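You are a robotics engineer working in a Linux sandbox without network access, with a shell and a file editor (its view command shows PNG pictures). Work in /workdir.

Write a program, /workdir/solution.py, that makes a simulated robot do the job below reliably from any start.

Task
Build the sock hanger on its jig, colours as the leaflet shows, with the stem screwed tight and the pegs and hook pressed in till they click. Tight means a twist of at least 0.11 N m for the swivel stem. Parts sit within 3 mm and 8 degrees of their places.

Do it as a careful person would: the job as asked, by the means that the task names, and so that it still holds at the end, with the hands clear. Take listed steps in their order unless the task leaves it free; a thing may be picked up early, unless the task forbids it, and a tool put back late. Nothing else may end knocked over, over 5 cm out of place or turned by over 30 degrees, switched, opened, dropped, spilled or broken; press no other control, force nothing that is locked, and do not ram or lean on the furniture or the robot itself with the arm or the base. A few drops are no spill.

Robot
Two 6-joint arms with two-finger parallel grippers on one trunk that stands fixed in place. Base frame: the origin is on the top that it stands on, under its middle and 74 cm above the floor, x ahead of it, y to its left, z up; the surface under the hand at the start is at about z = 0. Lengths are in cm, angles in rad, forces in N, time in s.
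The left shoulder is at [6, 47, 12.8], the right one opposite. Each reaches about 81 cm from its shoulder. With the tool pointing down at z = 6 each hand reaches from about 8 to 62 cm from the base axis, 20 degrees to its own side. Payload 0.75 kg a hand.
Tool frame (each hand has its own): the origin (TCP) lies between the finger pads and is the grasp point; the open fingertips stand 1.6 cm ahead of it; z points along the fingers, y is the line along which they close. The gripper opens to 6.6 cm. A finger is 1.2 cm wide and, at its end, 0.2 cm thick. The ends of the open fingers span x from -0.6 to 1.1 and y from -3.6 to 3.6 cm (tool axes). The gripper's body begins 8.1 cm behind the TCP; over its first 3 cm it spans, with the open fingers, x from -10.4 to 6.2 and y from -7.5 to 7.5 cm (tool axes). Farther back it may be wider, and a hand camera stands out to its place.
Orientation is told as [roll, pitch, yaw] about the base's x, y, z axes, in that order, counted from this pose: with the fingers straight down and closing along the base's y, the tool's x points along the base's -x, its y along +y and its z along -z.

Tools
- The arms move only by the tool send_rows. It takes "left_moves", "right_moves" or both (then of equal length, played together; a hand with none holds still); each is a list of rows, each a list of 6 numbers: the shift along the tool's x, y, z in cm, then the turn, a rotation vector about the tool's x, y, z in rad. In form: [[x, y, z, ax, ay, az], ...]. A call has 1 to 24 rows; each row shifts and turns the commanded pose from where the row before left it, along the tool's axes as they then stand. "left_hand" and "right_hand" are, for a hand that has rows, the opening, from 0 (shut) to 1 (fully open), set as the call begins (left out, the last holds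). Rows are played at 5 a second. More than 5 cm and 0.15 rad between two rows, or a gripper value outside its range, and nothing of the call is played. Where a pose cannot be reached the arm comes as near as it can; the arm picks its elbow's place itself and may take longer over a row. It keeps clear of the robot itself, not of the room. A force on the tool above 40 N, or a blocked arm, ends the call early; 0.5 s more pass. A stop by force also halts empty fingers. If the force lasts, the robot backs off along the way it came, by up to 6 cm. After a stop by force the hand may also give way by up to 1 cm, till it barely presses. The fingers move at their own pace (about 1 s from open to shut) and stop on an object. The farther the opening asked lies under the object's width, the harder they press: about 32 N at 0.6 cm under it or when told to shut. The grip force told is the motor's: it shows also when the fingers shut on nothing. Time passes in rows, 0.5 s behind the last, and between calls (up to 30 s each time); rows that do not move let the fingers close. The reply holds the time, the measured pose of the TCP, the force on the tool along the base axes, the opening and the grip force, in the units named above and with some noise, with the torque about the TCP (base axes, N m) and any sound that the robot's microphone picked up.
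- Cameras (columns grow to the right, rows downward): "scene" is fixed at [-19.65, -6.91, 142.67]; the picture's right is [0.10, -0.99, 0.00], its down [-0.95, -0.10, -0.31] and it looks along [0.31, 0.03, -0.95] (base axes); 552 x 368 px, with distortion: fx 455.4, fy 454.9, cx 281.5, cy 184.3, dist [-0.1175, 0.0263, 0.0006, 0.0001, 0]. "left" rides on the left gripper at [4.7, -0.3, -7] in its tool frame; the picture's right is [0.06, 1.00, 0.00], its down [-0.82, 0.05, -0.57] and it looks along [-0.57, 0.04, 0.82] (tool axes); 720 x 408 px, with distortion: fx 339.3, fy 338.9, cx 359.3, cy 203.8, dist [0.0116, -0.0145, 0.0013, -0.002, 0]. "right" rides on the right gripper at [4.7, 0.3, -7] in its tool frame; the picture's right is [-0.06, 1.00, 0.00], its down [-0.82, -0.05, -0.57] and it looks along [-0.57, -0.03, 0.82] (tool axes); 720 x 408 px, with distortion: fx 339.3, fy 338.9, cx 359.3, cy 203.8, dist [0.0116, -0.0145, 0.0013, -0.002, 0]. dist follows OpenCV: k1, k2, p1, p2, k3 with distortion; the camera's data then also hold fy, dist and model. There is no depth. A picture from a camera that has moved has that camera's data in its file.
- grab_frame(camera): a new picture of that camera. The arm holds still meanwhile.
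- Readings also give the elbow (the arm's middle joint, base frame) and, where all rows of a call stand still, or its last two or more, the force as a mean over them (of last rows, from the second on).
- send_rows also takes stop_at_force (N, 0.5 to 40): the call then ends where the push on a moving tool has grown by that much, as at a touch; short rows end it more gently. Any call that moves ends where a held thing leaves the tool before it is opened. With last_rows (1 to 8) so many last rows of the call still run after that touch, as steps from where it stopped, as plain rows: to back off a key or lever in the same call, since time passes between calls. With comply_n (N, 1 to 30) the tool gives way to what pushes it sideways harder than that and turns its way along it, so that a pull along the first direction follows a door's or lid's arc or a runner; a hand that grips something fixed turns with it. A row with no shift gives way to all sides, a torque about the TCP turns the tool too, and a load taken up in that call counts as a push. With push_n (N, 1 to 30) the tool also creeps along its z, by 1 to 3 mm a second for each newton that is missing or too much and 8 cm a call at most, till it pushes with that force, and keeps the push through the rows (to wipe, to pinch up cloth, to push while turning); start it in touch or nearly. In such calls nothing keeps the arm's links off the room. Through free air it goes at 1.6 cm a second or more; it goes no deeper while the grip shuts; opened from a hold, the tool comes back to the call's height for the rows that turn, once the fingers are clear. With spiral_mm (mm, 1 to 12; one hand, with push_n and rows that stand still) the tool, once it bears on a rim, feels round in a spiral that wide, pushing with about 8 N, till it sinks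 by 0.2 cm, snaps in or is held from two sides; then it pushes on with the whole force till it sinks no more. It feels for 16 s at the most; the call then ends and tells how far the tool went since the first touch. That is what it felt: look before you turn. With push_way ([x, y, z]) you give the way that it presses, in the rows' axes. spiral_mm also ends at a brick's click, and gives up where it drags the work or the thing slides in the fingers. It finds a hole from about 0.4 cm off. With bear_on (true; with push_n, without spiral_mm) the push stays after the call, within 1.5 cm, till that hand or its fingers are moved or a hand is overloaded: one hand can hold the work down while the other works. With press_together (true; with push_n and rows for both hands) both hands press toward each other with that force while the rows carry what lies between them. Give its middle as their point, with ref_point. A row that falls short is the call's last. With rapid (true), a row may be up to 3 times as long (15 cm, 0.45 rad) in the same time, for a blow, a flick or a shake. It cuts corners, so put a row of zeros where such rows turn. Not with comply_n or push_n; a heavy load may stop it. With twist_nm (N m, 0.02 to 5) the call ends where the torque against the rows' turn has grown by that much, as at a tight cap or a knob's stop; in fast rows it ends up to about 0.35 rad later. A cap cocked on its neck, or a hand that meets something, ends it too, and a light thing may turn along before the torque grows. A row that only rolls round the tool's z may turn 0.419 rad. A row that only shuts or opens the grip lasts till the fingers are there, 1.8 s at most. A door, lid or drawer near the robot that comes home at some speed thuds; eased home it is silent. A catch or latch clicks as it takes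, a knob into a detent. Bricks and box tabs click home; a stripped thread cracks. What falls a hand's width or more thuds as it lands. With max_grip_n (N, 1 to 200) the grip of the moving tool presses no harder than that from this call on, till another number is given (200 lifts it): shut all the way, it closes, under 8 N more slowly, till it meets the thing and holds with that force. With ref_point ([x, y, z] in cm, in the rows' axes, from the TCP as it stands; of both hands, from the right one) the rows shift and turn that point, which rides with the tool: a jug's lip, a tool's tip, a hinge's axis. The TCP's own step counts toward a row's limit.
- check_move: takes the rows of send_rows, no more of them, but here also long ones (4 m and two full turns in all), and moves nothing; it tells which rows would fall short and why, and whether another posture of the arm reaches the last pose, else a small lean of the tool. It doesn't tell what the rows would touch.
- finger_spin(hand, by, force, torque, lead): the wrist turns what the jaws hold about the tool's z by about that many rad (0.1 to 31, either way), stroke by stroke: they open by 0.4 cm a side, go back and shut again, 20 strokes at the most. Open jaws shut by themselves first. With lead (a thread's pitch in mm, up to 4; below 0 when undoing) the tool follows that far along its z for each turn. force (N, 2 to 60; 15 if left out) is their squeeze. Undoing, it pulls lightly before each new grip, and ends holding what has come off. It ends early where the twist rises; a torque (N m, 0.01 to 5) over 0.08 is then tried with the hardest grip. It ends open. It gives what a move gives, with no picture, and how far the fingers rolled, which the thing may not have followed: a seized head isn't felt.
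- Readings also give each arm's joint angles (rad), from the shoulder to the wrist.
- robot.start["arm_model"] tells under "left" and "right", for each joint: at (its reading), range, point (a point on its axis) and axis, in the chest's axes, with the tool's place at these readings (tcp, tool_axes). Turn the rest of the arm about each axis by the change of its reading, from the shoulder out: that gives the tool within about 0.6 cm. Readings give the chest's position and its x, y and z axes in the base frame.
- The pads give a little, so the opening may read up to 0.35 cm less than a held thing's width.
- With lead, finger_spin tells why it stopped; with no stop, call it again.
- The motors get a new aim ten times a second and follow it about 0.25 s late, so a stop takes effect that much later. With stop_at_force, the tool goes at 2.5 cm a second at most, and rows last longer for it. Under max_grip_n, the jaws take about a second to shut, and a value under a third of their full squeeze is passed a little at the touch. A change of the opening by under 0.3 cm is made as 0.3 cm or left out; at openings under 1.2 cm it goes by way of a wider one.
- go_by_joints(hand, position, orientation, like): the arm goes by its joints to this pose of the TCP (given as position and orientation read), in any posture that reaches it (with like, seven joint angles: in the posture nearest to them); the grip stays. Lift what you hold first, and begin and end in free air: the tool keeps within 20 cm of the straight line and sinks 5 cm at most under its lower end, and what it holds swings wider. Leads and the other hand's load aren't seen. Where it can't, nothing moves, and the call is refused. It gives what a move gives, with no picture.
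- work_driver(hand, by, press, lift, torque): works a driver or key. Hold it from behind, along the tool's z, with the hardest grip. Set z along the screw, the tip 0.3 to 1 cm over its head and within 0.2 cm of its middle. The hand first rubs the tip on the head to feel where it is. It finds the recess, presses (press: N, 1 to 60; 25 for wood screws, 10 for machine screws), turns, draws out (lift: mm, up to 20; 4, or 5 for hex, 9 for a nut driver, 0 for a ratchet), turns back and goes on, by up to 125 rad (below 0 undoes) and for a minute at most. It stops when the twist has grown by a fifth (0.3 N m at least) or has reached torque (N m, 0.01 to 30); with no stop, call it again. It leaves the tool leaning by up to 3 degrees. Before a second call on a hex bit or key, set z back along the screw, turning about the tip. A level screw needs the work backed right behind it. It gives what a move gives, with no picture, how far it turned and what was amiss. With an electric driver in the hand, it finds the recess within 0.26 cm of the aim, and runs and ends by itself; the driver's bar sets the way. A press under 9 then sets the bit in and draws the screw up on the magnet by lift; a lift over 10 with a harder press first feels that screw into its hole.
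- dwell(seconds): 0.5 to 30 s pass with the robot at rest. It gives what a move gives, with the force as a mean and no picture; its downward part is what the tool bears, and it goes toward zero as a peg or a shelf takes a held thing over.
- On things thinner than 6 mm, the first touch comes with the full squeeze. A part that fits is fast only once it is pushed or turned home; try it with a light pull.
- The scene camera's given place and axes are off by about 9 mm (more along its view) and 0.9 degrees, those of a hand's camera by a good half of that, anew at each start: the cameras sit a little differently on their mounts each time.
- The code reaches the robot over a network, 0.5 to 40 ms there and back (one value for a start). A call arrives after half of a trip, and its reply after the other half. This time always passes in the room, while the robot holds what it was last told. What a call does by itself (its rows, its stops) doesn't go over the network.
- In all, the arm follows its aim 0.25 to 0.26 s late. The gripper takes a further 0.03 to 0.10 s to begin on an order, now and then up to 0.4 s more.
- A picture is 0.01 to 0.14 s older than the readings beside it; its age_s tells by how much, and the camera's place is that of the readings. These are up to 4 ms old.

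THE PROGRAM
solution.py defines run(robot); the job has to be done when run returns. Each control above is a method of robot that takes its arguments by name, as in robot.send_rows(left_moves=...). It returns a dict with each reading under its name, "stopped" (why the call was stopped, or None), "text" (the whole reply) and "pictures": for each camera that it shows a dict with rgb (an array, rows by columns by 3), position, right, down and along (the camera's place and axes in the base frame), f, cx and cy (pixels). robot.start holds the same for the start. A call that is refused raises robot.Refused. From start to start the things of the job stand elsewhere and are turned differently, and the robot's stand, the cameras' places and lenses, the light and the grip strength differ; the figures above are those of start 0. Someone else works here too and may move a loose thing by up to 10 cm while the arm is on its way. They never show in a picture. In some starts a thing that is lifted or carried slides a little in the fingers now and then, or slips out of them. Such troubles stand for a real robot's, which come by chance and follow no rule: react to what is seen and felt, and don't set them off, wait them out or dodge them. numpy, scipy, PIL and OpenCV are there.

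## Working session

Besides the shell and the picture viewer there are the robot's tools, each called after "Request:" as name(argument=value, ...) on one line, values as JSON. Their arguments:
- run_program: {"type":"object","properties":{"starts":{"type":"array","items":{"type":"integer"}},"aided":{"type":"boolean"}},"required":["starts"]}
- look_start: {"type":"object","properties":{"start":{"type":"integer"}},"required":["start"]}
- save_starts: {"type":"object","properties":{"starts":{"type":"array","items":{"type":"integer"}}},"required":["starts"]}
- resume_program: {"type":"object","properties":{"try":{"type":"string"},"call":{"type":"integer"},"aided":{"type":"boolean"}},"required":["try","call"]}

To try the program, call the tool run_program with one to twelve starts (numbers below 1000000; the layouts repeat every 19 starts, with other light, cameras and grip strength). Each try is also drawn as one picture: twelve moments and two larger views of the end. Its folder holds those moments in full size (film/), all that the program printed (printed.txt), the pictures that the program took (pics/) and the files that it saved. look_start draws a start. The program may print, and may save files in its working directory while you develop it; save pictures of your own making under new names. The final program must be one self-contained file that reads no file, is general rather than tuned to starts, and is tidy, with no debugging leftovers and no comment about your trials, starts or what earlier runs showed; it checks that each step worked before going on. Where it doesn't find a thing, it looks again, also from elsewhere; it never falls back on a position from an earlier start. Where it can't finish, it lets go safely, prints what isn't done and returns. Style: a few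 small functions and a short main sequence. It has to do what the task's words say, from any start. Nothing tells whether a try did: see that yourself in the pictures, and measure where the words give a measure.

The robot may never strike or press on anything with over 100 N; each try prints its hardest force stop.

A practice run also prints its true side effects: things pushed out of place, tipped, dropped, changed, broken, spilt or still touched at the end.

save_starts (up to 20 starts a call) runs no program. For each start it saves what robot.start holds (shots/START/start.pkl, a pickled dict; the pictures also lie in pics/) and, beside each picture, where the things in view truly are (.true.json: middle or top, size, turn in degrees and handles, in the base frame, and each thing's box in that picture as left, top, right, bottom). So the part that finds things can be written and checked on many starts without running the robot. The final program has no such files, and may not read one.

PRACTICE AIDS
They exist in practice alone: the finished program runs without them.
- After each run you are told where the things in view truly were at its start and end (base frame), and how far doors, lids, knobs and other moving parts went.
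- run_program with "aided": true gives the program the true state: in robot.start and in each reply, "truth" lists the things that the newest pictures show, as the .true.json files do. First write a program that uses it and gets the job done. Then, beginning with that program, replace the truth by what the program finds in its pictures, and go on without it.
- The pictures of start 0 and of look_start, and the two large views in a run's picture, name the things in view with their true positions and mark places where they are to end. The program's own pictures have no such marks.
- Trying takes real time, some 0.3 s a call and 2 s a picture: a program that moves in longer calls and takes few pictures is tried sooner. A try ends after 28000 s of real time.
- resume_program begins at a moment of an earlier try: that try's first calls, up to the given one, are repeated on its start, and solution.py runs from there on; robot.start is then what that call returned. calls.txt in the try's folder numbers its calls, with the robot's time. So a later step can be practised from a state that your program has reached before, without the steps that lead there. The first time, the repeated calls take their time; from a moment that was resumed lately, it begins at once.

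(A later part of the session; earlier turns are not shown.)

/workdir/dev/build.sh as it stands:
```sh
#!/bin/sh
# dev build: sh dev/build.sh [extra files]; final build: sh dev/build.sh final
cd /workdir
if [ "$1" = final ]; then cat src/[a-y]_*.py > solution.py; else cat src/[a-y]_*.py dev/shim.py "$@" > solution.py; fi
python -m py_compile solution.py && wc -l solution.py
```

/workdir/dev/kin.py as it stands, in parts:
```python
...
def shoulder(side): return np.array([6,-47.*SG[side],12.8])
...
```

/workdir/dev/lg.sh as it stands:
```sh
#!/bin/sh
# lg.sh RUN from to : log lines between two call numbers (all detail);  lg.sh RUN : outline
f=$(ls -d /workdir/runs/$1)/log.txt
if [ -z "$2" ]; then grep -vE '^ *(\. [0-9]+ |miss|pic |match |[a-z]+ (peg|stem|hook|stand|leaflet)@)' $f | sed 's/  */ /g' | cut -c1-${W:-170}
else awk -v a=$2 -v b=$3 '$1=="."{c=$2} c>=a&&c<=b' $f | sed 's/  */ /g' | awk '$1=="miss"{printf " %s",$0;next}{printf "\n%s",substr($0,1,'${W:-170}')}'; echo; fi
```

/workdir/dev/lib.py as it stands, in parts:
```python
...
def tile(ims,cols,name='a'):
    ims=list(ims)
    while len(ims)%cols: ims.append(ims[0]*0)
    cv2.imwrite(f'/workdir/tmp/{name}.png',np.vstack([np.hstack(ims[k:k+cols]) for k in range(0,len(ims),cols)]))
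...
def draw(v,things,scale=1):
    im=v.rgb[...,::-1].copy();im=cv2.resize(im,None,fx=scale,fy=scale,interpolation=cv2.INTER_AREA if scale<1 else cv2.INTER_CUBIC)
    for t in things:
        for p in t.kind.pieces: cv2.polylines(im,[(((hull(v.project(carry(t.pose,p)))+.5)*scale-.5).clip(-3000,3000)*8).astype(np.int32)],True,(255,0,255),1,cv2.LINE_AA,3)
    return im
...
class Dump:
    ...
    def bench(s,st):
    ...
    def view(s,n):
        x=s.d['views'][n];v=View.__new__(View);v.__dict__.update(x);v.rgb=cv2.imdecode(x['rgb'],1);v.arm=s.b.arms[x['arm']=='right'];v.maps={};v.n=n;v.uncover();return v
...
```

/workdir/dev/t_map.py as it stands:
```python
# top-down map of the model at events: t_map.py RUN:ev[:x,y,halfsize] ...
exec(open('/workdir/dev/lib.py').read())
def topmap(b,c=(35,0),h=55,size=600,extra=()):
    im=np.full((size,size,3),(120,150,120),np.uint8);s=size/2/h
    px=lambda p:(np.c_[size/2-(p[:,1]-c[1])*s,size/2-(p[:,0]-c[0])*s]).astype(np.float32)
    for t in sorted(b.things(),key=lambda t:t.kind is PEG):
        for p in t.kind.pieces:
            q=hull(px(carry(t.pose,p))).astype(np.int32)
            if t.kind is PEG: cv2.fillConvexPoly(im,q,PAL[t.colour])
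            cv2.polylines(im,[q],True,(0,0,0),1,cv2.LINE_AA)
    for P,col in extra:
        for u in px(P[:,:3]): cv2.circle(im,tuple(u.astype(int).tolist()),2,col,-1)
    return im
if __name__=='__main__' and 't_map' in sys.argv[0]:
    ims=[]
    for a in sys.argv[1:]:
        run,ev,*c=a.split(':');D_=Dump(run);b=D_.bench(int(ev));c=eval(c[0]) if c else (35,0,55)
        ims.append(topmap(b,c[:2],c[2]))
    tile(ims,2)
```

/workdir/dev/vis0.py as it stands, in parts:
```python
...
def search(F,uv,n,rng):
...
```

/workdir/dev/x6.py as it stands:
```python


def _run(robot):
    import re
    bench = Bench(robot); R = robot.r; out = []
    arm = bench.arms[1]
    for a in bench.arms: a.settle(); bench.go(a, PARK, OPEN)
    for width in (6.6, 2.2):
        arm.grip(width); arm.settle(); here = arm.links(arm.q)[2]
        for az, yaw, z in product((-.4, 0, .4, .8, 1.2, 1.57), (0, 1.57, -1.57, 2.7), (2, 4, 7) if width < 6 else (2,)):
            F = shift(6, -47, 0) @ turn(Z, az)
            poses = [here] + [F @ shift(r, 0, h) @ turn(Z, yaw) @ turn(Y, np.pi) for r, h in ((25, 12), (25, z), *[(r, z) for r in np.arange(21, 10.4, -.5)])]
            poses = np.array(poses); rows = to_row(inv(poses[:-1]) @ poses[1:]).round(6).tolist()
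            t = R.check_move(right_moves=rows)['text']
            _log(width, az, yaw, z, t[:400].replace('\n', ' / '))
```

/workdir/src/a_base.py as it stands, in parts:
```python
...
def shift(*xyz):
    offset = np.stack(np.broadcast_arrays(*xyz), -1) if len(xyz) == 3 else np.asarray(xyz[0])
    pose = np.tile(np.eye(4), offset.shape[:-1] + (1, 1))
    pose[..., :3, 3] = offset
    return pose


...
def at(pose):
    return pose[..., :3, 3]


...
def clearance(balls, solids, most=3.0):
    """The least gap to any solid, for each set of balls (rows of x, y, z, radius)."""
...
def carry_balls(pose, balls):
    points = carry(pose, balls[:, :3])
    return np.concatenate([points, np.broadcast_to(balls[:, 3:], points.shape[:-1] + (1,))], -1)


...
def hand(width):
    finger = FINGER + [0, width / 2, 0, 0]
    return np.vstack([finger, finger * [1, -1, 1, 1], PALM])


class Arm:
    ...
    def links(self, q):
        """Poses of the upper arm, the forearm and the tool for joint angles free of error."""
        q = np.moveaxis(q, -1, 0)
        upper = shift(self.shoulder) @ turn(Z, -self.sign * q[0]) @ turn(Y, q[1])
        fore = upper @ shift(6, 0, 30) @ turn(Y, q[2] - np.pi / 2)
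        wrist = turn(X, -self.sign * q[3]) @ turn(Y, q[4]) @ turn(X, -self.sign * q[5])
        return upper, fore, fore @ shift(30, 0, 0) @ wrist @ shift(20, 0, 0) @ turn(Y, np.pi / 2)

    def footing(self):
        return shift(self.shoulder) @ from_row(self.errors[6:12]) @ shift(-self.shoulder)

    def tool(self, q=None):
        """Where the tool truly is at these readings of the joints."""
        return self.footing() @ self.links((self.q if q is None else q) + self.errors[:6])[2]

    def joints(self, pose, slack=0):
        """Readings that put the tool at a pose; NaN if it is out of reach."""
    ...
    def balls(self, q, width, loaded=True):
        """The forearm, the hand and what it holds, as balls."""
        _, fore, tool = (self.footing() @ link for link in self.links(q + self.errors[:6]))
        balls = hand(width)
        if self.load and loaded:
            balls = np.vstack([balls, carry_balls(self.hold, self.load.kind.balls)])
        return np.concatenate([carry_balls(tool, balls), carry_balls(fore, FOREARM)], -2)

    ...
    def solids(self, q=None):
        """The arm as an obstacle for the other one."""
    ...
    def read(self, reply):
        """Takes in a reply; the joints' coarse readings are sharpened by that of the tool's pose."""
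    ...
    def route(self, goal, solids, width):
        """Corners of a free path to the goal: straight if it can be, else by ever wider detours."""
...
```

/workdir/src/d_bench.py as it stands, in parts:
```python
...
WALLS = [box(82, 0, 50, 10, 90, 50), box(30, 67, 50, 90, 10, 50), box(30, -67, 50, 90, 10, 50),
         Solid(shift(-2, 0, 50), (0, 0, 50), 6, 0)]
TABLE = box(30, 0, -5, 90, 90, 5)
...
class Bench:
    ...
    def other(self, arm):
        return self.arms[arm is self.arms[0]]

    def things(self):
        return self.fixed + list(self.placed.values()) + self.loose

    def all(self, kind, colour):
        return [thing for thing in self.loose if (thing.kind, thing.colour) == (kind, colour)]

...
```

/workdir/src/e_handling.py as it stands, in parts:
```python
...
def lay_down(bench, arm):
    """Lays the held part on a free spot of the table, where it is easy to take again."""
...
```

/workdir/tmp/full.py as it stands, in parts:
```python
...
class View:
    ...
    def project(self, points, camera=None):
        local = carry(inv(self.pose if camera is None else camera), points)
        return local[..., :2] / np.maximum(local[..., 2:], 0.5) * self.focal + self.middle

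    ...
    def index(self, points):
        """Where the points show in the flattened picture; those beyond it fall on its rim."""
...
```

```bash
cd /workdir; W=240 sh dev/lg.sh 036_start8 269 284 | cut -c1-260; export OMP_NUM_THREADS=1; cat > /tmp/t.py <<'E'
exec(open('/workdir/dev/t_map.py').read())
D_=Dump('036_start1');b=D_.bench(41);a=b.arms[1]
class R: Refused=KeyError
def begin(bench,m):
    print(m.room,at(m.poses[0]),m.q,a.q)
    for t in bench.things():
        c=clearance(a.balls(np.array([a.q,m.q]),a.width),t.solids())
        if c.min()<2.5: print(t,at(t.pose),c)
    print(clearance(a.balls(np.array([a.q,m.q]),a.width),WALLS))
    S=[TABLE,*bench.solids(),*bench.other(a).solids()]
    print(clearance(a.balls(np.linspace(a.q,m.q,15),a.width),S))
    n=0
    for k in range(5):
        try: a.route(m.q,S,a.width);n+=1
        except NoWay: pass
    print(n);sys.exit()
lay_down(b,a)
E
python /tmp/t.py
```

```text
 . 270 448.6 l 2 [18.45 35.25 10.97] F [0.3, 0.6, 0.8] Tz -0.05 w 3.3 0.0 q [-0.41 1.49 -0.75] 
> take Move(left room 0.48 score 0.40 w3.2 to [20.14 39.84 2.2 ] z[ 0.17 0.46 -0.87] q[ 1.17 -0.29 2.39 -0.41 1.49 -0.74] yellow peg@[20.4 40.56 1.25][0.34 0.93 0.13]) call 270 ev 33
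 . 271 450.8 l 7 [18.96 36.71 7.84] F [1.1, -1.4, 1.1] Tz -0.02 w 3.3 0.1 q [-0.44 1.36 -0.74]   miss [-0.1 -0.12 -0.01]
 . 272 452.6 l 6 [19.4 37.89 5.8 ] F [-0.5, -1.0, 1.5] Tz 0.0 w 3.3 0.1 q [-0.47 1.26 -0.73]   miss [-0.08 -0.1 0.12]
 . 273 454.2 l 5 [20. 38.61 4.06] F [2.3, -5.0, 4.1] Tz 0.11 w 3.23 0.1 q [-0.51 1.16 -0.72]   miss [ 0.2 -0.31 0.12]
 . 274 455.5 l 4 [19.95 38.68 3.96] F [3.2, -6.7, 5.3] Tz 0.33 w 3.19 0.1 q [-0.5 1.16 -0.72]   miss [ 0.15 -0.24 0.03]
 . 275 456.7 l 3 [19.95 38.68 3.94] F [6.5, -9.1, -0.7] Tz 0.2 w 3.17 0.1 q [-0.5 1.16 -0.72]   miss [ 0.15 -0.23 0. ]
 . 276 457.8 l 3 [19.95 38.71 3.96] F [6.6, -7.6, 0.1] Tz 0.13 w 3.15 0.1 q [-0.5 1.16 -0.72]   miss [ 0.15 -0.2 0.02]
 . 277 459.0 l 3 [19.94 38.72 3.96] F [7.0, -11.6, 0.0] Tz 0.35 w 3.15 0.0 q [-0.5 1.16 -0.72]   miss [ 0.14 -0.19 0.02]
 . 278 460.4 l 5 [20.4 39.23 2.92] F [6.5, -9.8, 7.9] Tz 0.3 w 3.13 0.0 q [-0.53 1.1 -0.72] 
 TEXT ["left hand out of reach, approached as far as the arm can: row 4 (row 4: the arm would meet the robot's body; short by 0.5 cm and 0.0 rad)"]  miss [ 0.26 -0.61 0.72]
 . 279 461.3 l 2 [20.39 39.24 2.9 ] F [7.5, -10.0, 6.8] Tz 0.3 w 3.13 0.2 q [-0.53 1.1 -0.72] 
 . 280 462.1 l 8 [20.38 39.25 2.9 ] F [9.6, -9.9, 2.1] Tz 0.2 w 3.11 0.0 q [-0.53 1.1 -0.72] 
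 TEXT ["left hand out of reach, approached as far as the arm can: row 1 (row 1: the arm would meet the robot's body; short by 1.1 cm and 0.017 rad)"]  miss [ 1.91 4.04 -8. ]
!! take Stopped('the left arm did not follow')
> clear_hands call 280 ev 34
!! clear_hands NoWay('no free way for the left arm')
> plan_pick [yellow peg@[53.74 -6.11 1.25][-0.2 0.97 0.13]] call 280 ev 35
< plan_pick [push Move(right room 0.80 score 0.70 w0 to [ 42.56 -14.82 17.59] z[ 0.25 0.02 -0.97] q[ 0.84 0.4 1.2 -0.12 1.33 0.77] wood stand@[ 45.46 -18.27 7.4 ][0. 0. 1.])] TRUE? cpu 10.4
 . 281 483.5 l 24 [23.74 16.53 28.44] F [0.5, -2.0, -0.2] Tz -0.08 w 3.3 0.0 q [0.13 1.73 0.18] 
 . 282 488.0 l 20 [34.1 42.08 34. ] F [3.5, -1.2, 2.7] Tz 0.06 w 3.3 0.1 q [-0.03 1.73 0.03] 
 . 283 491.3 r 13 [ 42.52 -11.61 16.95] F [-3.9, -3.3, -1.3] Tz 0.02 w 3.3 0.0 q [-0.12 1.34 0.75] 
pic 99 right call 284 [ 37.09 -11.81 22.03]
> check view99 call 284 ev 36
< check [4, 4, 4] cpu 0.3
> plan_pick [yellow peg@[53.74 -6.11 1.25][-0.2 0.97 0.13]] call 284 ev 37
< plan_pick [push Move(right room 0.80 score 0.75 w0 to [ 42.68 -14.8 17.59] z[ 0.25 0.01 -0.97] q[ 0.84 0.4 1.2 -0.12 1.33 0.77] wood stand@[ 45.57 -18.26 7.4 ][0. 0. 1.])] TRUE-EST [-0.13 -0.08 -0. ] tilt 0/0 cpu 9.1
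0.8 [ 17.17 -24.1   12.23] [ 1.1  -0.32  2.28 -0.01  1.14 -2.02] [-0.04 -0.66  2.52  0.15  1.31  0.07]
None foot [  6. -47.   0.] [2.24 3.  ]
[3.   2.34]
[2.24 2.57 2.96 3.   2.66 2.06 1.59 1.25 1.05 0.98 1.03 1.2  1.49 1.87 2.34]
5
```

```bash
cd /workdir; export OMP_NUM_THREADS=1; cat > /tmp/t.py <<'E'
exec(open('/workdir/dev/t_map.py').read())
D_=Dump('036_start8');b=D_.bench(34);a=b.arms[0]
B=a.balls(a.q,3.13);r=norm(B[:,:2]-[6,47],axis=1)-B[:,3]
for z in range(0,24,2):
    m=(B[:,2]>=z)&(B[:,2]<z+2)
    if m.any(): k=np.flatnonzero(m)[r[m].argmin()];print(z,'%.1f'%r[k],B[k])
print('nominal',at(a.links(a.q)[2]),'true',at(a.tool()),at(a.footing()@shift(6,47,0)))
vs=[D_.view(n) for n in range(len(D_.d['views']))]
vs=sorted([v for v in vs if v.arm is D_.b.arms[0] and (v.index(np.array([[14,42,2.]]))>0).all() and abs(v.project(np.array([[14,42,2.]]))[0]-[360,170]).max()<160],key=lambda v:norm(at(v.pose)-[14,42,2]))[:6]
tile([draw(v,b.fixed[:1]) for v in vs],2)
E
python /tmp/t.py
```

```text
0 14.4 [19.25 41.26  1.88  0.02]
2 13.7 [18.1  40.49  3.72  0.02]
4 13.0 [17.17 40.35  5.94  0.02]
6 12.5 [17.05 41.21  7.6   0.02]
8 10.0 [12.18 38.85  9.63  0.2 ]
10 9.3 [12.72 40.33 10.5   0.2 ]
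12 9.8 [12.31 39.28 12.51  0.2 ]
14 13.7 [15.83 36.71 14.06  0.5 ]
18 15.9 [17.22 31.07 18.61  3.6 ]
20 16.7 [16.69 29.7  21.23  3.6 ]
22 14.3 [15.85 31.77 22.68  3.8 ]
nominal [21.11 40.16  3.44] true [20.38 39.25  2.9 ] [ 5.99 47.15  0.14]
```

View /workdir/tmp/a.png

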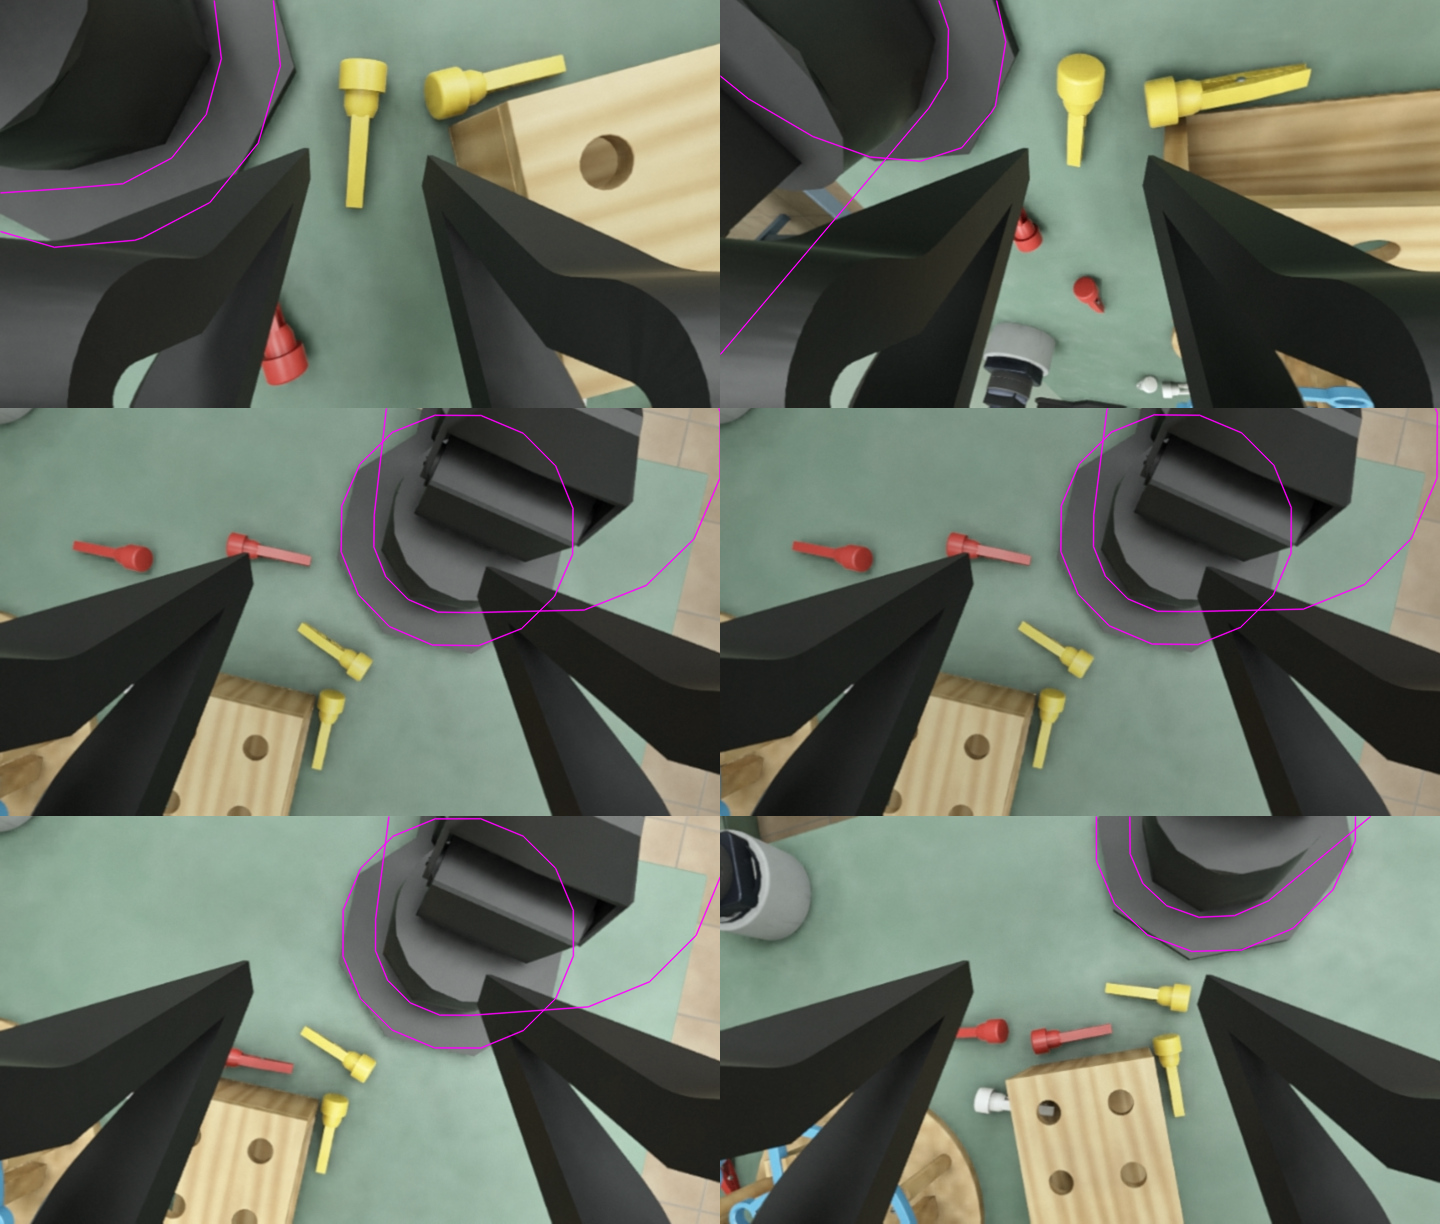

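```bash
cd /workdir; export OMP_NUM_THREADS=1; cat > /tmp/t.py <<'E'
exec(open('/workdir/dev/t_map.py').read())
for run,ev,side,p,w in (('036_start8',25,0,[21.16,41.07,4.18],3.34),('036_start1',31,1,[20.64,-43.05,3.51],2.2),('036_start8',32,0,[20.39,39.24,2.9],3.13)):
    D_=Dump(run);print([ (k,e['name']) for k,e in enumerate(D_.ev) if abs(k-ev)<2]);b=D_.bench(ev);a=b.arms[side]
    T=a.tool();T[:3,3]=p;q=a.joints(T);N=a.links(q+a.sag)[2];B=carry_balls(N,hand(w));r=norm(B[:,:2]-a.shoulder[:2],axis=1)-B[:,3]
    print(run,'q',q,'sag',a.sag*100,'nom',at(N),a.shoulder,[ '%d:%.1f'%(z,r[(B[:,2]>=z)&(B[:,2]<z+2)].min()) for z in range(2,16,2) if ((B[:,2]>=z)&(B[:,2]<z+2)).any()],N[:3,:3].T.round(2).tolist())
E
python /tmp/t.py; sed -i 's/arm = bench.arms\[1\]/arm = bench.arms[0]/; s/F = shift(6, -47, 0) @ turn(Z, az)/F = shift(6, 47, 0) @ turn(Z, -az)/; s/right_moves=rows/left_moves=rows/; s/for width in (6.6, 2.2)/for width in (2.2,)/; s/(0, 1.57, -1.57, 2.7), (2, 4, 7)/(0, .8, -.8, 1.57, -1.57, 2.3, -2.3), (2, 4)/' dev/x6.py; sh dev/build.sh dev/x6.py
```

```text
[(24, 'check'), (25, 'plan_pick'), (26, 'take')]
036_start8 q [ 0.12 -0.28  2.59  0.19  1.1  -2.01] sag [-1.06  0.08 -1.29  0.22  0.59 -0.99] nom [20.56 42.11  4.3 ] [ 6.  47.  12.8] ['2:13.2', '4:12.8', '6:12.4', '8:12.2', '10:12.3', '12:9.4', '14:9.7'] [[0.4, 0.89, -0.24], [0.88, -0.44, -0.18], [-0.27, -0.14, -0.95]]
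[(30, 'check'), (31, 'plan_pick'), (32, 'take')]
036_start1 q [ 0.27 -0.47  2.72 -0.03  0.93  0.47] sag [ 0.46 -0.37 -0.5  -0.5  -0.31  0.4 ] nom [ 20.13 -43.61   3.52] [  6.  -47.   12.8] ['2:12.7', '4:11.7', '6:10.8', '8:10.9', '10:8.6', '12:8.7', '14:11.4'] [[-0.98, 0.18, 0.02], [0.18, 0.98, -0.04], [-0.02, -0.03, -1.0]]
[(31, 'check'), (32, 'plan_pick'), (33, 'take')]
036_start8 q [ 0.99 -0.16  2.61 -0.52  1.11 -0.72] sag [ 0.64 -0.74 -0.44  0.05  0.34 -0.16] nom [21.16 39.92  3.63] [ 6.  47.  12.8] ['2:14.1', '4:13.4', '6:13.1', '8:10.4', '10:9.5', '12:9.7', '14:14.1'] [[0.41, 0.74, 0.54], [0.89, -0.45, -0.05], [0.21, 0.5, -0.84]]
1603 solution.py
```

Request:
run_program(starts=[8])

```text
start 8: the program ran to its end; ended at 13 s after 90 calls; force stops 0; side effects: none; picture: runs/038_start8/film.png
truly, at the start (base frame, cm): hanging peg middle [26.9, 24.2, 1.0], turned 64.0 degrees; hanging peg middle [24.0, -14.6, 0.8], turned 0.0 degrees; hanging peg middle [49.6, 32.3, 0.8], turned 150.0 degrees; hanging peg middle [17.0, -15.7, 0.8], turned -112.0 degrees; hanging peg middle [54.1, -7.4, 1.0], turned 46.0 degrees; hanging peg middle [18.5, 38.4, 0.8], turned -109.0 degrees; hanging peg middle [50.7, -4.5, 0.9], turned -159.0 degrees; hanging peg middle [26.5, 39.4, 0.8], turned 0.0 degrees; hanging peg middle [19.1, 20.7, 0.8], turned -97.0 degrees; hanging peg middle [38.8, -34.5, 0.8], turned -125.0 degrees; hanging peg middle [21.2, 30.9, 0.8], turned 90.0 degrees; hanging peg middle [29.8, -11.7, 0.8], turned 5.0 degrees; swivel stem middle [42.8, 32.0, 10.5], turned -90.0 degrees; swivel hook middle [53.9, -16.5, 12.1], turned -85.0 degrees; hanger ring middle [36.0, 5.0, 8.9], turned -90.0 degrees; peg stand middle [45.6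, -17.2, 4.3], turned -85.0 degrees
truly, at the end (base frame, cm): hanging peg middle [26.9, 24.2, 1.0], turned 64.0 degrees; hanging peg middle [24.0, -14.6, 0.8], turned 0.0 degrees; hanging peg middle [49.6, 32.3, 0.8], turned 150.0 degrees; hanging peg middle [17.0, -15.7, 0.8], turned -112.0 degrees; hanging peg middle [54.1, -7.4, 1.0], turned 46.0 degrees; hanging peg middle [18.5, 38.4, 0.8], turned -109.0 degrees; hanging peg middle [50.7, -4.5, 0.9], turned -159.0 degrees; hanging peg middle [26.5, 39.4, 0.8], turned 0.0 degrees; hanging peg middle [19.1, 20.7, 0.8], turned -97.0 degrees; hanging peg middle [38.8, -34.5, 0.8], turned -125.0 degrees; hanging peg middle [21.2, 30.9, 0.8], turned 90.0 degrees; hanging peg middle [29.8, -11.7, 0.8], turned 5.0 degrees; swivel stem middle [42.8, 32.0, 10.5], turned -90.0 degrees; swivel hook middle [53.9, -16.5, 12.1], turned -85.0 degrees; peg stand middle [34.5, 32.0, 4.3], turned -90.0 degrees; peg stand middle [45.6, -17.2, 4.3], turned -85.0 degrees
calls 6 pics 0 real 20 cpu 1
```

```bash
cd /workdir; python - <<'E'
import re,collections
T=collections.defaultdict(dict)
for l in open('/workdir/runs/038_start8/log.txt'):
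    w=l.split()
    if w and w[0] in('6.6','2.2'):
        m=re.search(r'rows? (\d+)',l)
        T[(w[0],w[3],w[2])][w[1]]=('%5.1f%s'%(21-.5*(int(m.group(1))-3),'b' if 'body' in l else '?')) if m else '   ok '
for k in sorted(T): print('%4s z%s yaw %5s'%k,*T[k].values())
E
```

```text
 2.2 z2 yaw  -0.8  15.5b  14.5b  16.0b  15.5b  14.5b  15.0b
 2.2 z2 yaw -1.57  15.0b  14.5b  15.0b  15.0b  14.5b  14.5b
 2.2 z2 yaw  -2.3  16.0b  15.0b  15.5b  15.5b  22.0?  22.0?
 2.2 z2 yaw     0  14.0b  13.5b  14.0b  14.0b  13.0b  13.5b
 2.2 z2 yaw   0.8  16.0b  15.0b  15.5b  15.5b  15.0b  15.0b
 2.2 z2 yaw  1.57  15.0b  14.5b  15.0b  15.0b  14.0b  14.5b
 2.2 z2 yaw   2.3  15.5b  14.5b  15.5b  15.5b  14.5b  15.0b
 2.2 z4 yaw  -0.8  15.5b  14.5b  15.5b  15.0b  14.0b  15.0b
 2.2 z4 yaw -1.57  15.0b  14.5b  14.5b  15.0b  14.0b  14.5b
 2.2 z4 yaw  -2.3  15.5b  14.5b  15.0b  15.5b  22.0?  22.0?
 2.2 z4 yaw     0  13.5b  13.0b  13.5b  13.5b  12.5b  13.5b
 2.2 z4 yaw   0.8  15.5b  15.0b  15.0b  15.5b  14.5b  14.5b
 2.2 z4 yaw  1.57  15.0b  14.0b  14.5b  15.0b  14.0b  14.0b
 2.2 z4 yaw   2.3  15.5b  14.5b  15.5b  15.0b  14.0b  15.0b
```

```bash
cd /workdir; ls; wc -l src/*; cat dev/build.sh
```

```text
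__pycache__
dev
pics
runs
shots
solution.py
src
start0
tmp
  332 src/a_base.py
  228 src/b_vision.py
  151 src/c_things.py
  215 src/d_bench.py
  280 src/e_handling.py
  287 src/f_job.py
 1493 total
#!/bin/sh
# dev build: sh dev/build.sh [extra files]; final build: sh dev/build.sh final
cd /workdir
if [ "$1" = final ]; then cat src/[a-y]_*.py > solution.py; else cat src/[a-y]_*.py dev/shim.py "$@" > solution.py; fi
python -m py_compile solution.py && wc -l solution.py
```

```bash
cd /workdir; cat src/a_base.py
```

```text
"""Builds the sock hanger on its jig: twelve pegs as the leaflet shows, then the stem, then the hook.

Lengths are in cm and angles in rad. A pose is a 4 x 4 matrix; most helpers also take stacks of poses.
"""
from collections import namedtuple
from contextlib import suppress
from itertools import product

import cv2
import numpy as np
from numpy.linalg import inv, norm
from scipy.optimize import least_squares
from scipy.spatial.transform import Rotation


class Trouble(Exception):
    """A step did not go as planned."""


class NoWay(Trouble):
    """No free path was found."""


class Stopped(Trouble):
    """The robot ended a move early."""


# ---------------------------------------------------------------- poses and solids

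X, Y, Z = range(3)
UP = np.array([0.0, 0.0, 1.0])
CHANCE = np.random.default_rng(0)
Solid = namedtuple("Solid", "pose half radius pad")  # a box, widened by a radius round its z axis


def unit(v):
    return v / norm(v, axis=-1, keepdims=True)


def shift(*xyz):
    offset = np.stack(np.broadcast_arrays(*xyz), -1) if len(xyz) == 3 else np.asarray(xyz[0])
    pose = np.tile(np.eye(4), offset.shape[:-1] + (1, 1))
    pose[..., :3, 3] = offset
    return pose


def turn(axis, angle):
    pose = np.tile(np.eye(4), np.shape(angle) + (1, 1))
    i, j = (axis + 1) % 3, (axis + 2) % 3
    pose[..., i, i] = pose[..., j, j] = np.cos(angle)
    pose[..., j, i], pose[..., i, j] = np.sin(angle), -np.sin(angle)
    return pose


def from_row(row):
    """The pose for a shift followed by a rotation vector."""
    pose = shift(row[..., :3])
    pose[..., :3, :3] = Rotation.from_rotvec(row[..., 3:]).as_matrix()
    return pose


def to_row(pose):
    return np.concatenate([at(pose), Rotation.from_matrix(pose[..., :3, :3]).as_rotvec()], -1)


def at(pose):
    return pose[..., :3, 3]


def carry(pose, points):
    return points @ pose[..., :3, :3].swapaxes(-1, -2) + pose[..., None, :3, 3]


def grid(*axes):
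    """All combinations of the given values, one array for each axis."""
    return np.array(list(product(*axes)), float).T


def gaps(points, solid):
    """How far each point lies outside a solid's padding."""
    beyond = np.abs(carry(inv(solid.pose), points)) - solid.half
    out = np.maximum(beyond, 0)
    side = np.hypot(out[:, 0], out[:, 1]) + np.minimum(beyond[:, :2].max(1), 0) - solid.radius
    inside = np.minimum(np.maximum(side, beyond[:, 2]), 0)
    return np.hypot(np.maximum(side, 0), out[:, 2]) + inside - solid.pad


def clearance(balls, solids, most=3.0):
    """The least gap to any solid, for each set of balls (rows of x, y, z, radius)."""
    flat = balls.reshape(-1, 4)
    gap = np.full(len(flat), most, float)
    for solid in solids:
        reach = np.abs(solid.pose[:3, :3]) @ np.add(solid.half, [solid.radius, solid.radius, 0])
        reach, middle = reach + solid.pad + most, at(solid.pose)
        near = np.flatnonzero(flat[:, Z] - flat[:, 3] < middle[Z] + reach[Z])
        for axis in (Y, X):
            near = near[np.abs(flat[near, axis] - middle[axis]) - flat[near, 3] < reach[axis]]
        gap[near] = np.minimum(gap[near], gaps(flat[near, :3], solid) - flat[near, 3])
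    return gap.reshape(balls.shape[:-1]).min(-1)


def skin(sections, step, radius):
    """Balls over the surface of a block given by its cross-sections (z, x0, x1, y0, y1)."""
    def spaced(a, b):
        return np.linspace(a, b, int(np.max(np.abs(np.subtract(b, a))) / step) + 2)
    levels = np.vstack([spaced(a, b)[:-1] for a, b in zip(sections, sections[1:])] + [sections[-1]])
    return np.array([(x, y, z, radius) for z, x0, x1, y0, y1 in levels
                     for x in spaced(x0, x1) for y in spaced(y0, y1)
                     if x in (x0, x1) or y in (y0, y1) or z == levels[0][0]])


def carry_balls(pose, balls):
    points = carry(pose, balls[:, :3])
    return np.concatenate([points, np.broadcast_to(balls[:, 3:], points.shape[:-1] + (1,))], -1)


# ---------------------------------------------------------------- the arms

OPEN = 6.6
TIP = 1.6  # the fingertips' place along the tool's z
FINGER = skin([(TIP, -.42, .82, 0, .2), (-3.8, -2.1, 2.9, 0, 2.2), (-5, -1.8, 2.6, 0, 2.4),
               (-7.5, -1.5, 2.3, 0, 2.4)], 1.2, 0.02)
FINGER_CORNERS = np.vstack([grid((-.45, .85), (0, .25), [TIP]).T, grid((-1.8, 2.2), (0, 2.2), (-3.8, -7)).T])
PALM = np.vstack([skin([(-7.5, -1.3, 2.3, -7.5, 7.5), (-9.8, -1.3, 2.3, -7.5, 7.5)], 1.9, 0.2),
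                  skin([(-7.2, 2.3, 6.3, -1.1, 1.1), (-9.6, 2.3, 6.3, -1.1, 1.1)], 1.4, 0.1),
                  skin([(-9.7, -10.2, 2, -3.3, 3.3), (-13.7, -11.6, 2, -3.3, 3.3)], 2.3, 0.5),
                  [(0, 0, z, 3.6) for z in (-15, -18, -21)]])
FOREARM = np.array([(x, 0, 0, 3.8) for x in range(0, 30, 3)], float)
LOWEST = np.array([-2.9, -1.7, 0.45, -2.95, 0.35, -2.97])  # the wrist stays bent one way
HIGHEST = np.array([2.9, 1.15, 2.95, 2.95, 2.12, 2.97])
DEAD_BAND = np.array([4, 3, 6, 2.5, 2, 3.5]) * 1e-3  # how far friction makes each joint trail its aim,
BAND_BY_REACH = np.array([0, .19, 0, 0, 0, 0]) * 1e-3  # and how much more for each cm that the arm reaches out
GIVE = np.array([3, 3, 5, 12, 15, 30]) * 1e-5  # rad for each N cm on a joint
TRANSIT_ROOM = 2.0


def hand(width):
    finger = FINGER + [0, width / 2, 0, 0]
    return np.vstack([finger, finger * [1, -1, 1, 1], PALM])


class Arm:
    """One arm: its kinematics, corrected by calibration, and its moves."""

    def __init__(self, robot, side):
        self.robot, self.side = robot, side
        self.sign = 1 if side == "left" else -1
        self.shoulder = np.add(robot.start["arm_model"][side]["point"][1], [0, 0, 12.8])
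        self.errors = np.zeros(18)  # of the joints' zeros, the shoulder's pose and the camera's pose
        self.load = self.hold = None  # the part in the fingers, and its pose in the tool's frame
        self.clicked = False
        self.read(robot.start)
        self.aim, self.sag = self.q, np.zeros(6)

    def links(self, q):
        """Poses of the upper arm, the forearm and the tool for joint angles free of error."""
        q = np.moveaxis(q, -1, 0)
        upper = shift(self.shoulder) @ turn(Z, -self.sign * q[0]) @ turn(Y, q[1])
        fore = upper @ shift(6, 0, 30) @ turn(Y, q[2] - np.pi / 2)
        wrist = turn(X, -self.sign * q[3]) @ turn(Y, q[4]) @ turn(X, -self.sign * q[5])
        return upper, fore, fore @ shift(30, 0, 0) @ wrist @ shift(20, 0, 0) @ turn(Y, np.pi / 2)

    def footing(self):
        return shift(self.shoulder) @ from_row(self.errors[6:12]) @ shift(-self.shoulder)

    def tool(self, q=None):
        """Where the tool truly is at these readings of the joints."""
        return self.footing() @ self.links((self.q if q is None else q) + self.errors[:6])[2]

    def joints(self, pose, slack=0):
        """Readings that put the tool at a pose; NaN if it is out of reach."""
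        pose = inv(self.footing()) @ pose
        x, y, z = np.moveaxis(at(pose) - 20 * pose[..., :3, Z] - self.shoulder, -1, 0)
        out, upper, kink = np.hypot(x, y), np.hypot(6, 30), np.arctan2(6, 30)
        span = np.hypot(out, z)
        with np.errstate(invalid="ignore"):
            lift = np.pi / 2 - np.arctan2(z, out) - np.arccos((span ** 2 + 36) / (2 * upper * span)) - kink
            elbow = np.pi - np.arccos((1836 - span ** 2) / (60 * upper)) + kink
        swing = np.arctan2(y, x)
        w = turn(Y, np.pi / 2 - lift - elbow) @ turn(Z, -swing) @ pose @ turn(Y, -np.pi / 2)
        q = np.stack([-self.sign * swing, lift, elbow, -self.sign * np.arctan2(w[..., 1, 0], -w[..., 2, 0]),
                      np.arccos(w[..., 0, 0].clip(-1, 1)), -self.sign * np.arctan2(w[..., 0, 1], w[..., 0, 2])], -1)
        q = q - self.errors[:6]
        return np.where(((q > LOWEST - slack) & (q < HIGHEST + slack)).all(-1, keepdims=True), q, np.nan)

    def jacobian(self, q):
        poses = self.links(q + np.vstack([np.zeros(6), 1e-5 * np.eye(6)]))[2]
        return to_row(inv(poses[0]) @ poses[1:]).T / 1e-5

    def balls(self, q, width, loaded=True):
        """The forearm, the hand and what it holds, as balls."""
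        _, fore, tool = (self.footing() @ link for link in self.links(q + self.errors[:6]))
        balls = hand(width)
        if self.load and loaded:
            balls = np.vstack([balls, carry_balls(self.hold, self.load.kind.balls)])
        return np.concatenate([carry_balls(tool, balls), carry_balls(fore, FOREARM)], -2)

    def fingers(self):
        """The corners of each finger."""
        return [carry(self.tool(), (FINGER_CORNERS + [0, self.width / 2, 0]) * [1, side, 1]) for side in (1, -1)]

    def solids(self, q=None):
        """The arm as an obstacle for the other one."""
        upper, fore, tool = self.links((self.q if q is None else q) + self.errors[:6])
        return [Solid(upper @ shift(3, 0, 15), (6, 4, 19), 0, 3),
                Solid(fore @ shift(15, 0, 0), (18, 4, 4), 0, 3),
                Solid(tool @ shift(.4, 0, -3), (3, 4.5, 4.6), 0, 2),
                Solid(tool @ shift(2.5, 0, -8.6), (3.8, 7.5, 1.3), 0, 2.5),
                Solid(tool @ shift(-4, 0, -12), (7.5, 3.3, 2.3), 0, 2.5),
                Solid(tool @ shift(0, 0, -18), (0, 0, 5), 3.6, 2.5),
                *([Solid(tool @ self.hold, (0, 0, 7.5), 2.5, 1)] if self.load else [])]

    def read(self, reply):
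        """Takes in a reply; the joints' coarse readings are sharpened by that of the tool's pose."""
        self.reply, self.width = reply, reply[self.side + "_width"]
        roll, pitch, yaw = reply[self.side + "_orientation"]
        told = shift(reply[self.side + "_position"]) @ turn(Z, yaw) @ turn(Y, pitch) @ turn(X, roll)
        q = np.delete(reply[self.side + "_joint angles"], 2)
        weights = np.array([.1, .1, .1, 1, 1, 1])
        slope = weights[:, None] * self.jacobian(q)
        miss = weights * to_row(inv(self.links(q)[2]) @ told @ turn(Y, np.pi))
        self.q = q + np.linalg.solve(slope.T @ slope + np.eye(6), slope.T @ miss)

    def spaced(self, corners, fine=1):
        """Joint angles through the corners, near enough to each other to be played as rows."""
        path = []
        for a, b in zip(corners, corners[1:]):
            poses = self.links(np.linspace(a, b, 9))[2]
            steps = to_row(inv(poses[:-1]) @ poses[1:])
            count = 8 * max(norm(steps[:, :3], axis=1).max() / 4, norm(steps[:, 3:], axis=1).max() / .12)
            path.extend(np.linspace(a, b, int(max(count, np.abs(b - a).max() / .15) * fine) + 2)[1:])

    def settle(self):
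        """Tells the robot outright to stay where it is, so that its aim is known exactly."""
        told = (self.reply[self.side + name] for name in ("_position", "_orientation", "_joint angles"))
        self.aim = self.q
        self.read(self.robot.go_by_joints(hand=self.side, **dict(zip(("position", "orientation", "like"), told))))

    def play(self, aims, width=None, **options):
        """Sends the motors through a list of aims, and listens for a click."""
        aims = self.spaced([self.aim, *aims])
        if width is not None:
            options[self.side + "_hand"] = min(width / OPEN, 1.0)
        for part in np.split(aims, range(24, len(aims), 24)):
            poses = self.links(np.vstack([self.aim, part]))[2]
            options[self.side + "_moves"] = np.round(to_row(inv(poses[:-1]) @ poses[1:]), 7).tolist()
            self.read(self.robot.send_rows(**options))
            self.clicked |= any(word in str(self.reply.get("heard")) for word in ("snap", "click"))
            self.aim = part[-1]
            if self.reply["stopped"] or "out of reach" in self.reply["text"] or norm(self.aim - self.q) > .4:
                self.aim = self.q
                raise Stopped(self.reply["stopped"] or "the %s arm did not follow" % self.side)

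    def follow(self, path, **options):
        """Moves the joints along a path, aiming beyond it by their sag and their friction; and learns the sag."""
        _, elbow, tool = self.links(path[-1])
        band = DEAD_BAND + BAND_BY_REACH * norm((at(elbow + tool) / 2 - self.shoulder)[:2])
        gone, way, aims = norm((path[-1] - self.q)[:5]), np.zeros(6), []
        for before, q in zip([self.q, *path], path):
            way = np.clip(way + (q - before) / .004, -1, 1)
            aims.append(q + self.sag + band * way)
        self.play([*aims, aims[-1]], **options)
        if norm(self.reply[self.side + "_wrist_force"]) < 14:
            miss = path[-1] - self.q
            self.sag = self.sag + miss * min(.45 + gone, 1, (.012 + .05 * gone) / np.abs(miss).max())

    def slide(self, goal, step=1.5, **options):
        self.follow(self.line(goal, step), **options)

    def line(self, goal, step):
        """Joint angles along the straight line from the tool's pose to another."""
        start = self.tool()
        move = to_row(inv(start) @ goal)
        count = int(max(norm(move[:3]) / step, norm(move[3:]) / .08)) + 1
        path = self.joints(start @ from_row(np.linspace(0, 1, count + 1)[1:, None] * move), slack=.07)
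        if not (np.abs(np.diff([self.q, *path], axis=0)) < .7).all():
            raise Trouble("the %s arm cannot follow the line" % self.side)
        return path

    def trace(self, poses, within=.2):
        """Goes gently through the poses, correcting the tool's place at each."""
        for pose in poses:
            misses, sag = [at(self.tool() - pose)], self.sag
            while len(misses) < 2 or norm(misses[-1] * [1, 1, .7]) > within and len(misses) < 6:
                self.slide(pose, np.clip(norm(misses[-1]) / 3, .15, .6), stop_at_force=22)
                misses.append(at(self.tool() - pose))
                if len(misses) > 3 and min(misses[-2:] @ unit(misses[-3])) > max(.5, .7 * norm(misses[-3])):
                    self.sag = sag
                    raise Trouble("something is in the way of the %s hand" % self.side)

    def press(self, goal):
        """Pushes straight down to the goal ever harder, eases off, and if nothing clicked tries afresh."""
        for most in (23, 26, 29):
            path = self.line(goal, .3) + self.sag
            give = GIVE * (-UP @ goal[:3, :3] @ self.jacobian(path[-1])[:3])
            self.play(path + np.linspace(3, 8, len(path))[:, None] * give)
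            for force in range(12, 53, 4):
                short = (self.tool() - goal)[Z, 3]
                if self.clicked or short < -.5 or self.reply[self.side + "_wrist_force"][Z] > most:
                    break
                self.play([path[-1] + force * give] * 2)
            self.play([self.q + self.sag] * 3)
            if self.clicked or abs(short) > .8:
                return
            self.trace([shift(0, 0, short + .5) @ goal], .1)

    def grip(self, width, **options):
        for _ in range(2):
            with suppress(Stopped):
                return self.play([self.aim] * 2, width, **options)

    def route(self, goal, solids, width):
        """Corners of a free path to the goal: straight if it can be, else by ever wider detours."""
        ends = clearance(self.balls(np.array([self.q, goal]), width), solids)
        for attempt in range(400):
            size = min(0.15 + attempt / 60, 1.5)
            detour = CHANCE.normal([0, -.18, -.3, 0, 0, 0], [.25, .2, .25, .3, .4, .5], (2, 6)) * size
            along = np.sort(CHANCE.uniform(-.5, 1.5, (2, 1)), 0).clip(0, 1)
            vias = (self.q + along * (goal - self.q) + detour).clip(LOWEST, HIGHEST)
            corners = [self.q, *vias[:(attempt > 0) + (attempt > 10)], goal]
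            path = self.spaced(corners, fine=2)
            gone = np.cumsum(norm(np.diff([self.q, *path], axis=0), axis=1)) * 4
            need = np.minimum(np.minimum(ends[0] + gone, ends[1] + gone[-1] - gone) - .3, TRANSIT_ROOM)
            if all((clearance(self.balls(path[k::3], width), solids) >= need[k::3]).all()
                   for k in range(min(3, len(path)))):
                return corners
        raise NoWay("no free way for the %s arm" % self.side)

    def travel(self, goal, solids, width=None):
        corners = self.route(goal, solids, max(self.width, width or 0))
        self.follow(self.spaced(np.repeat(corners, 2, 0)[1:-1]), width=width)  # a pause keeps corners from being cut
```

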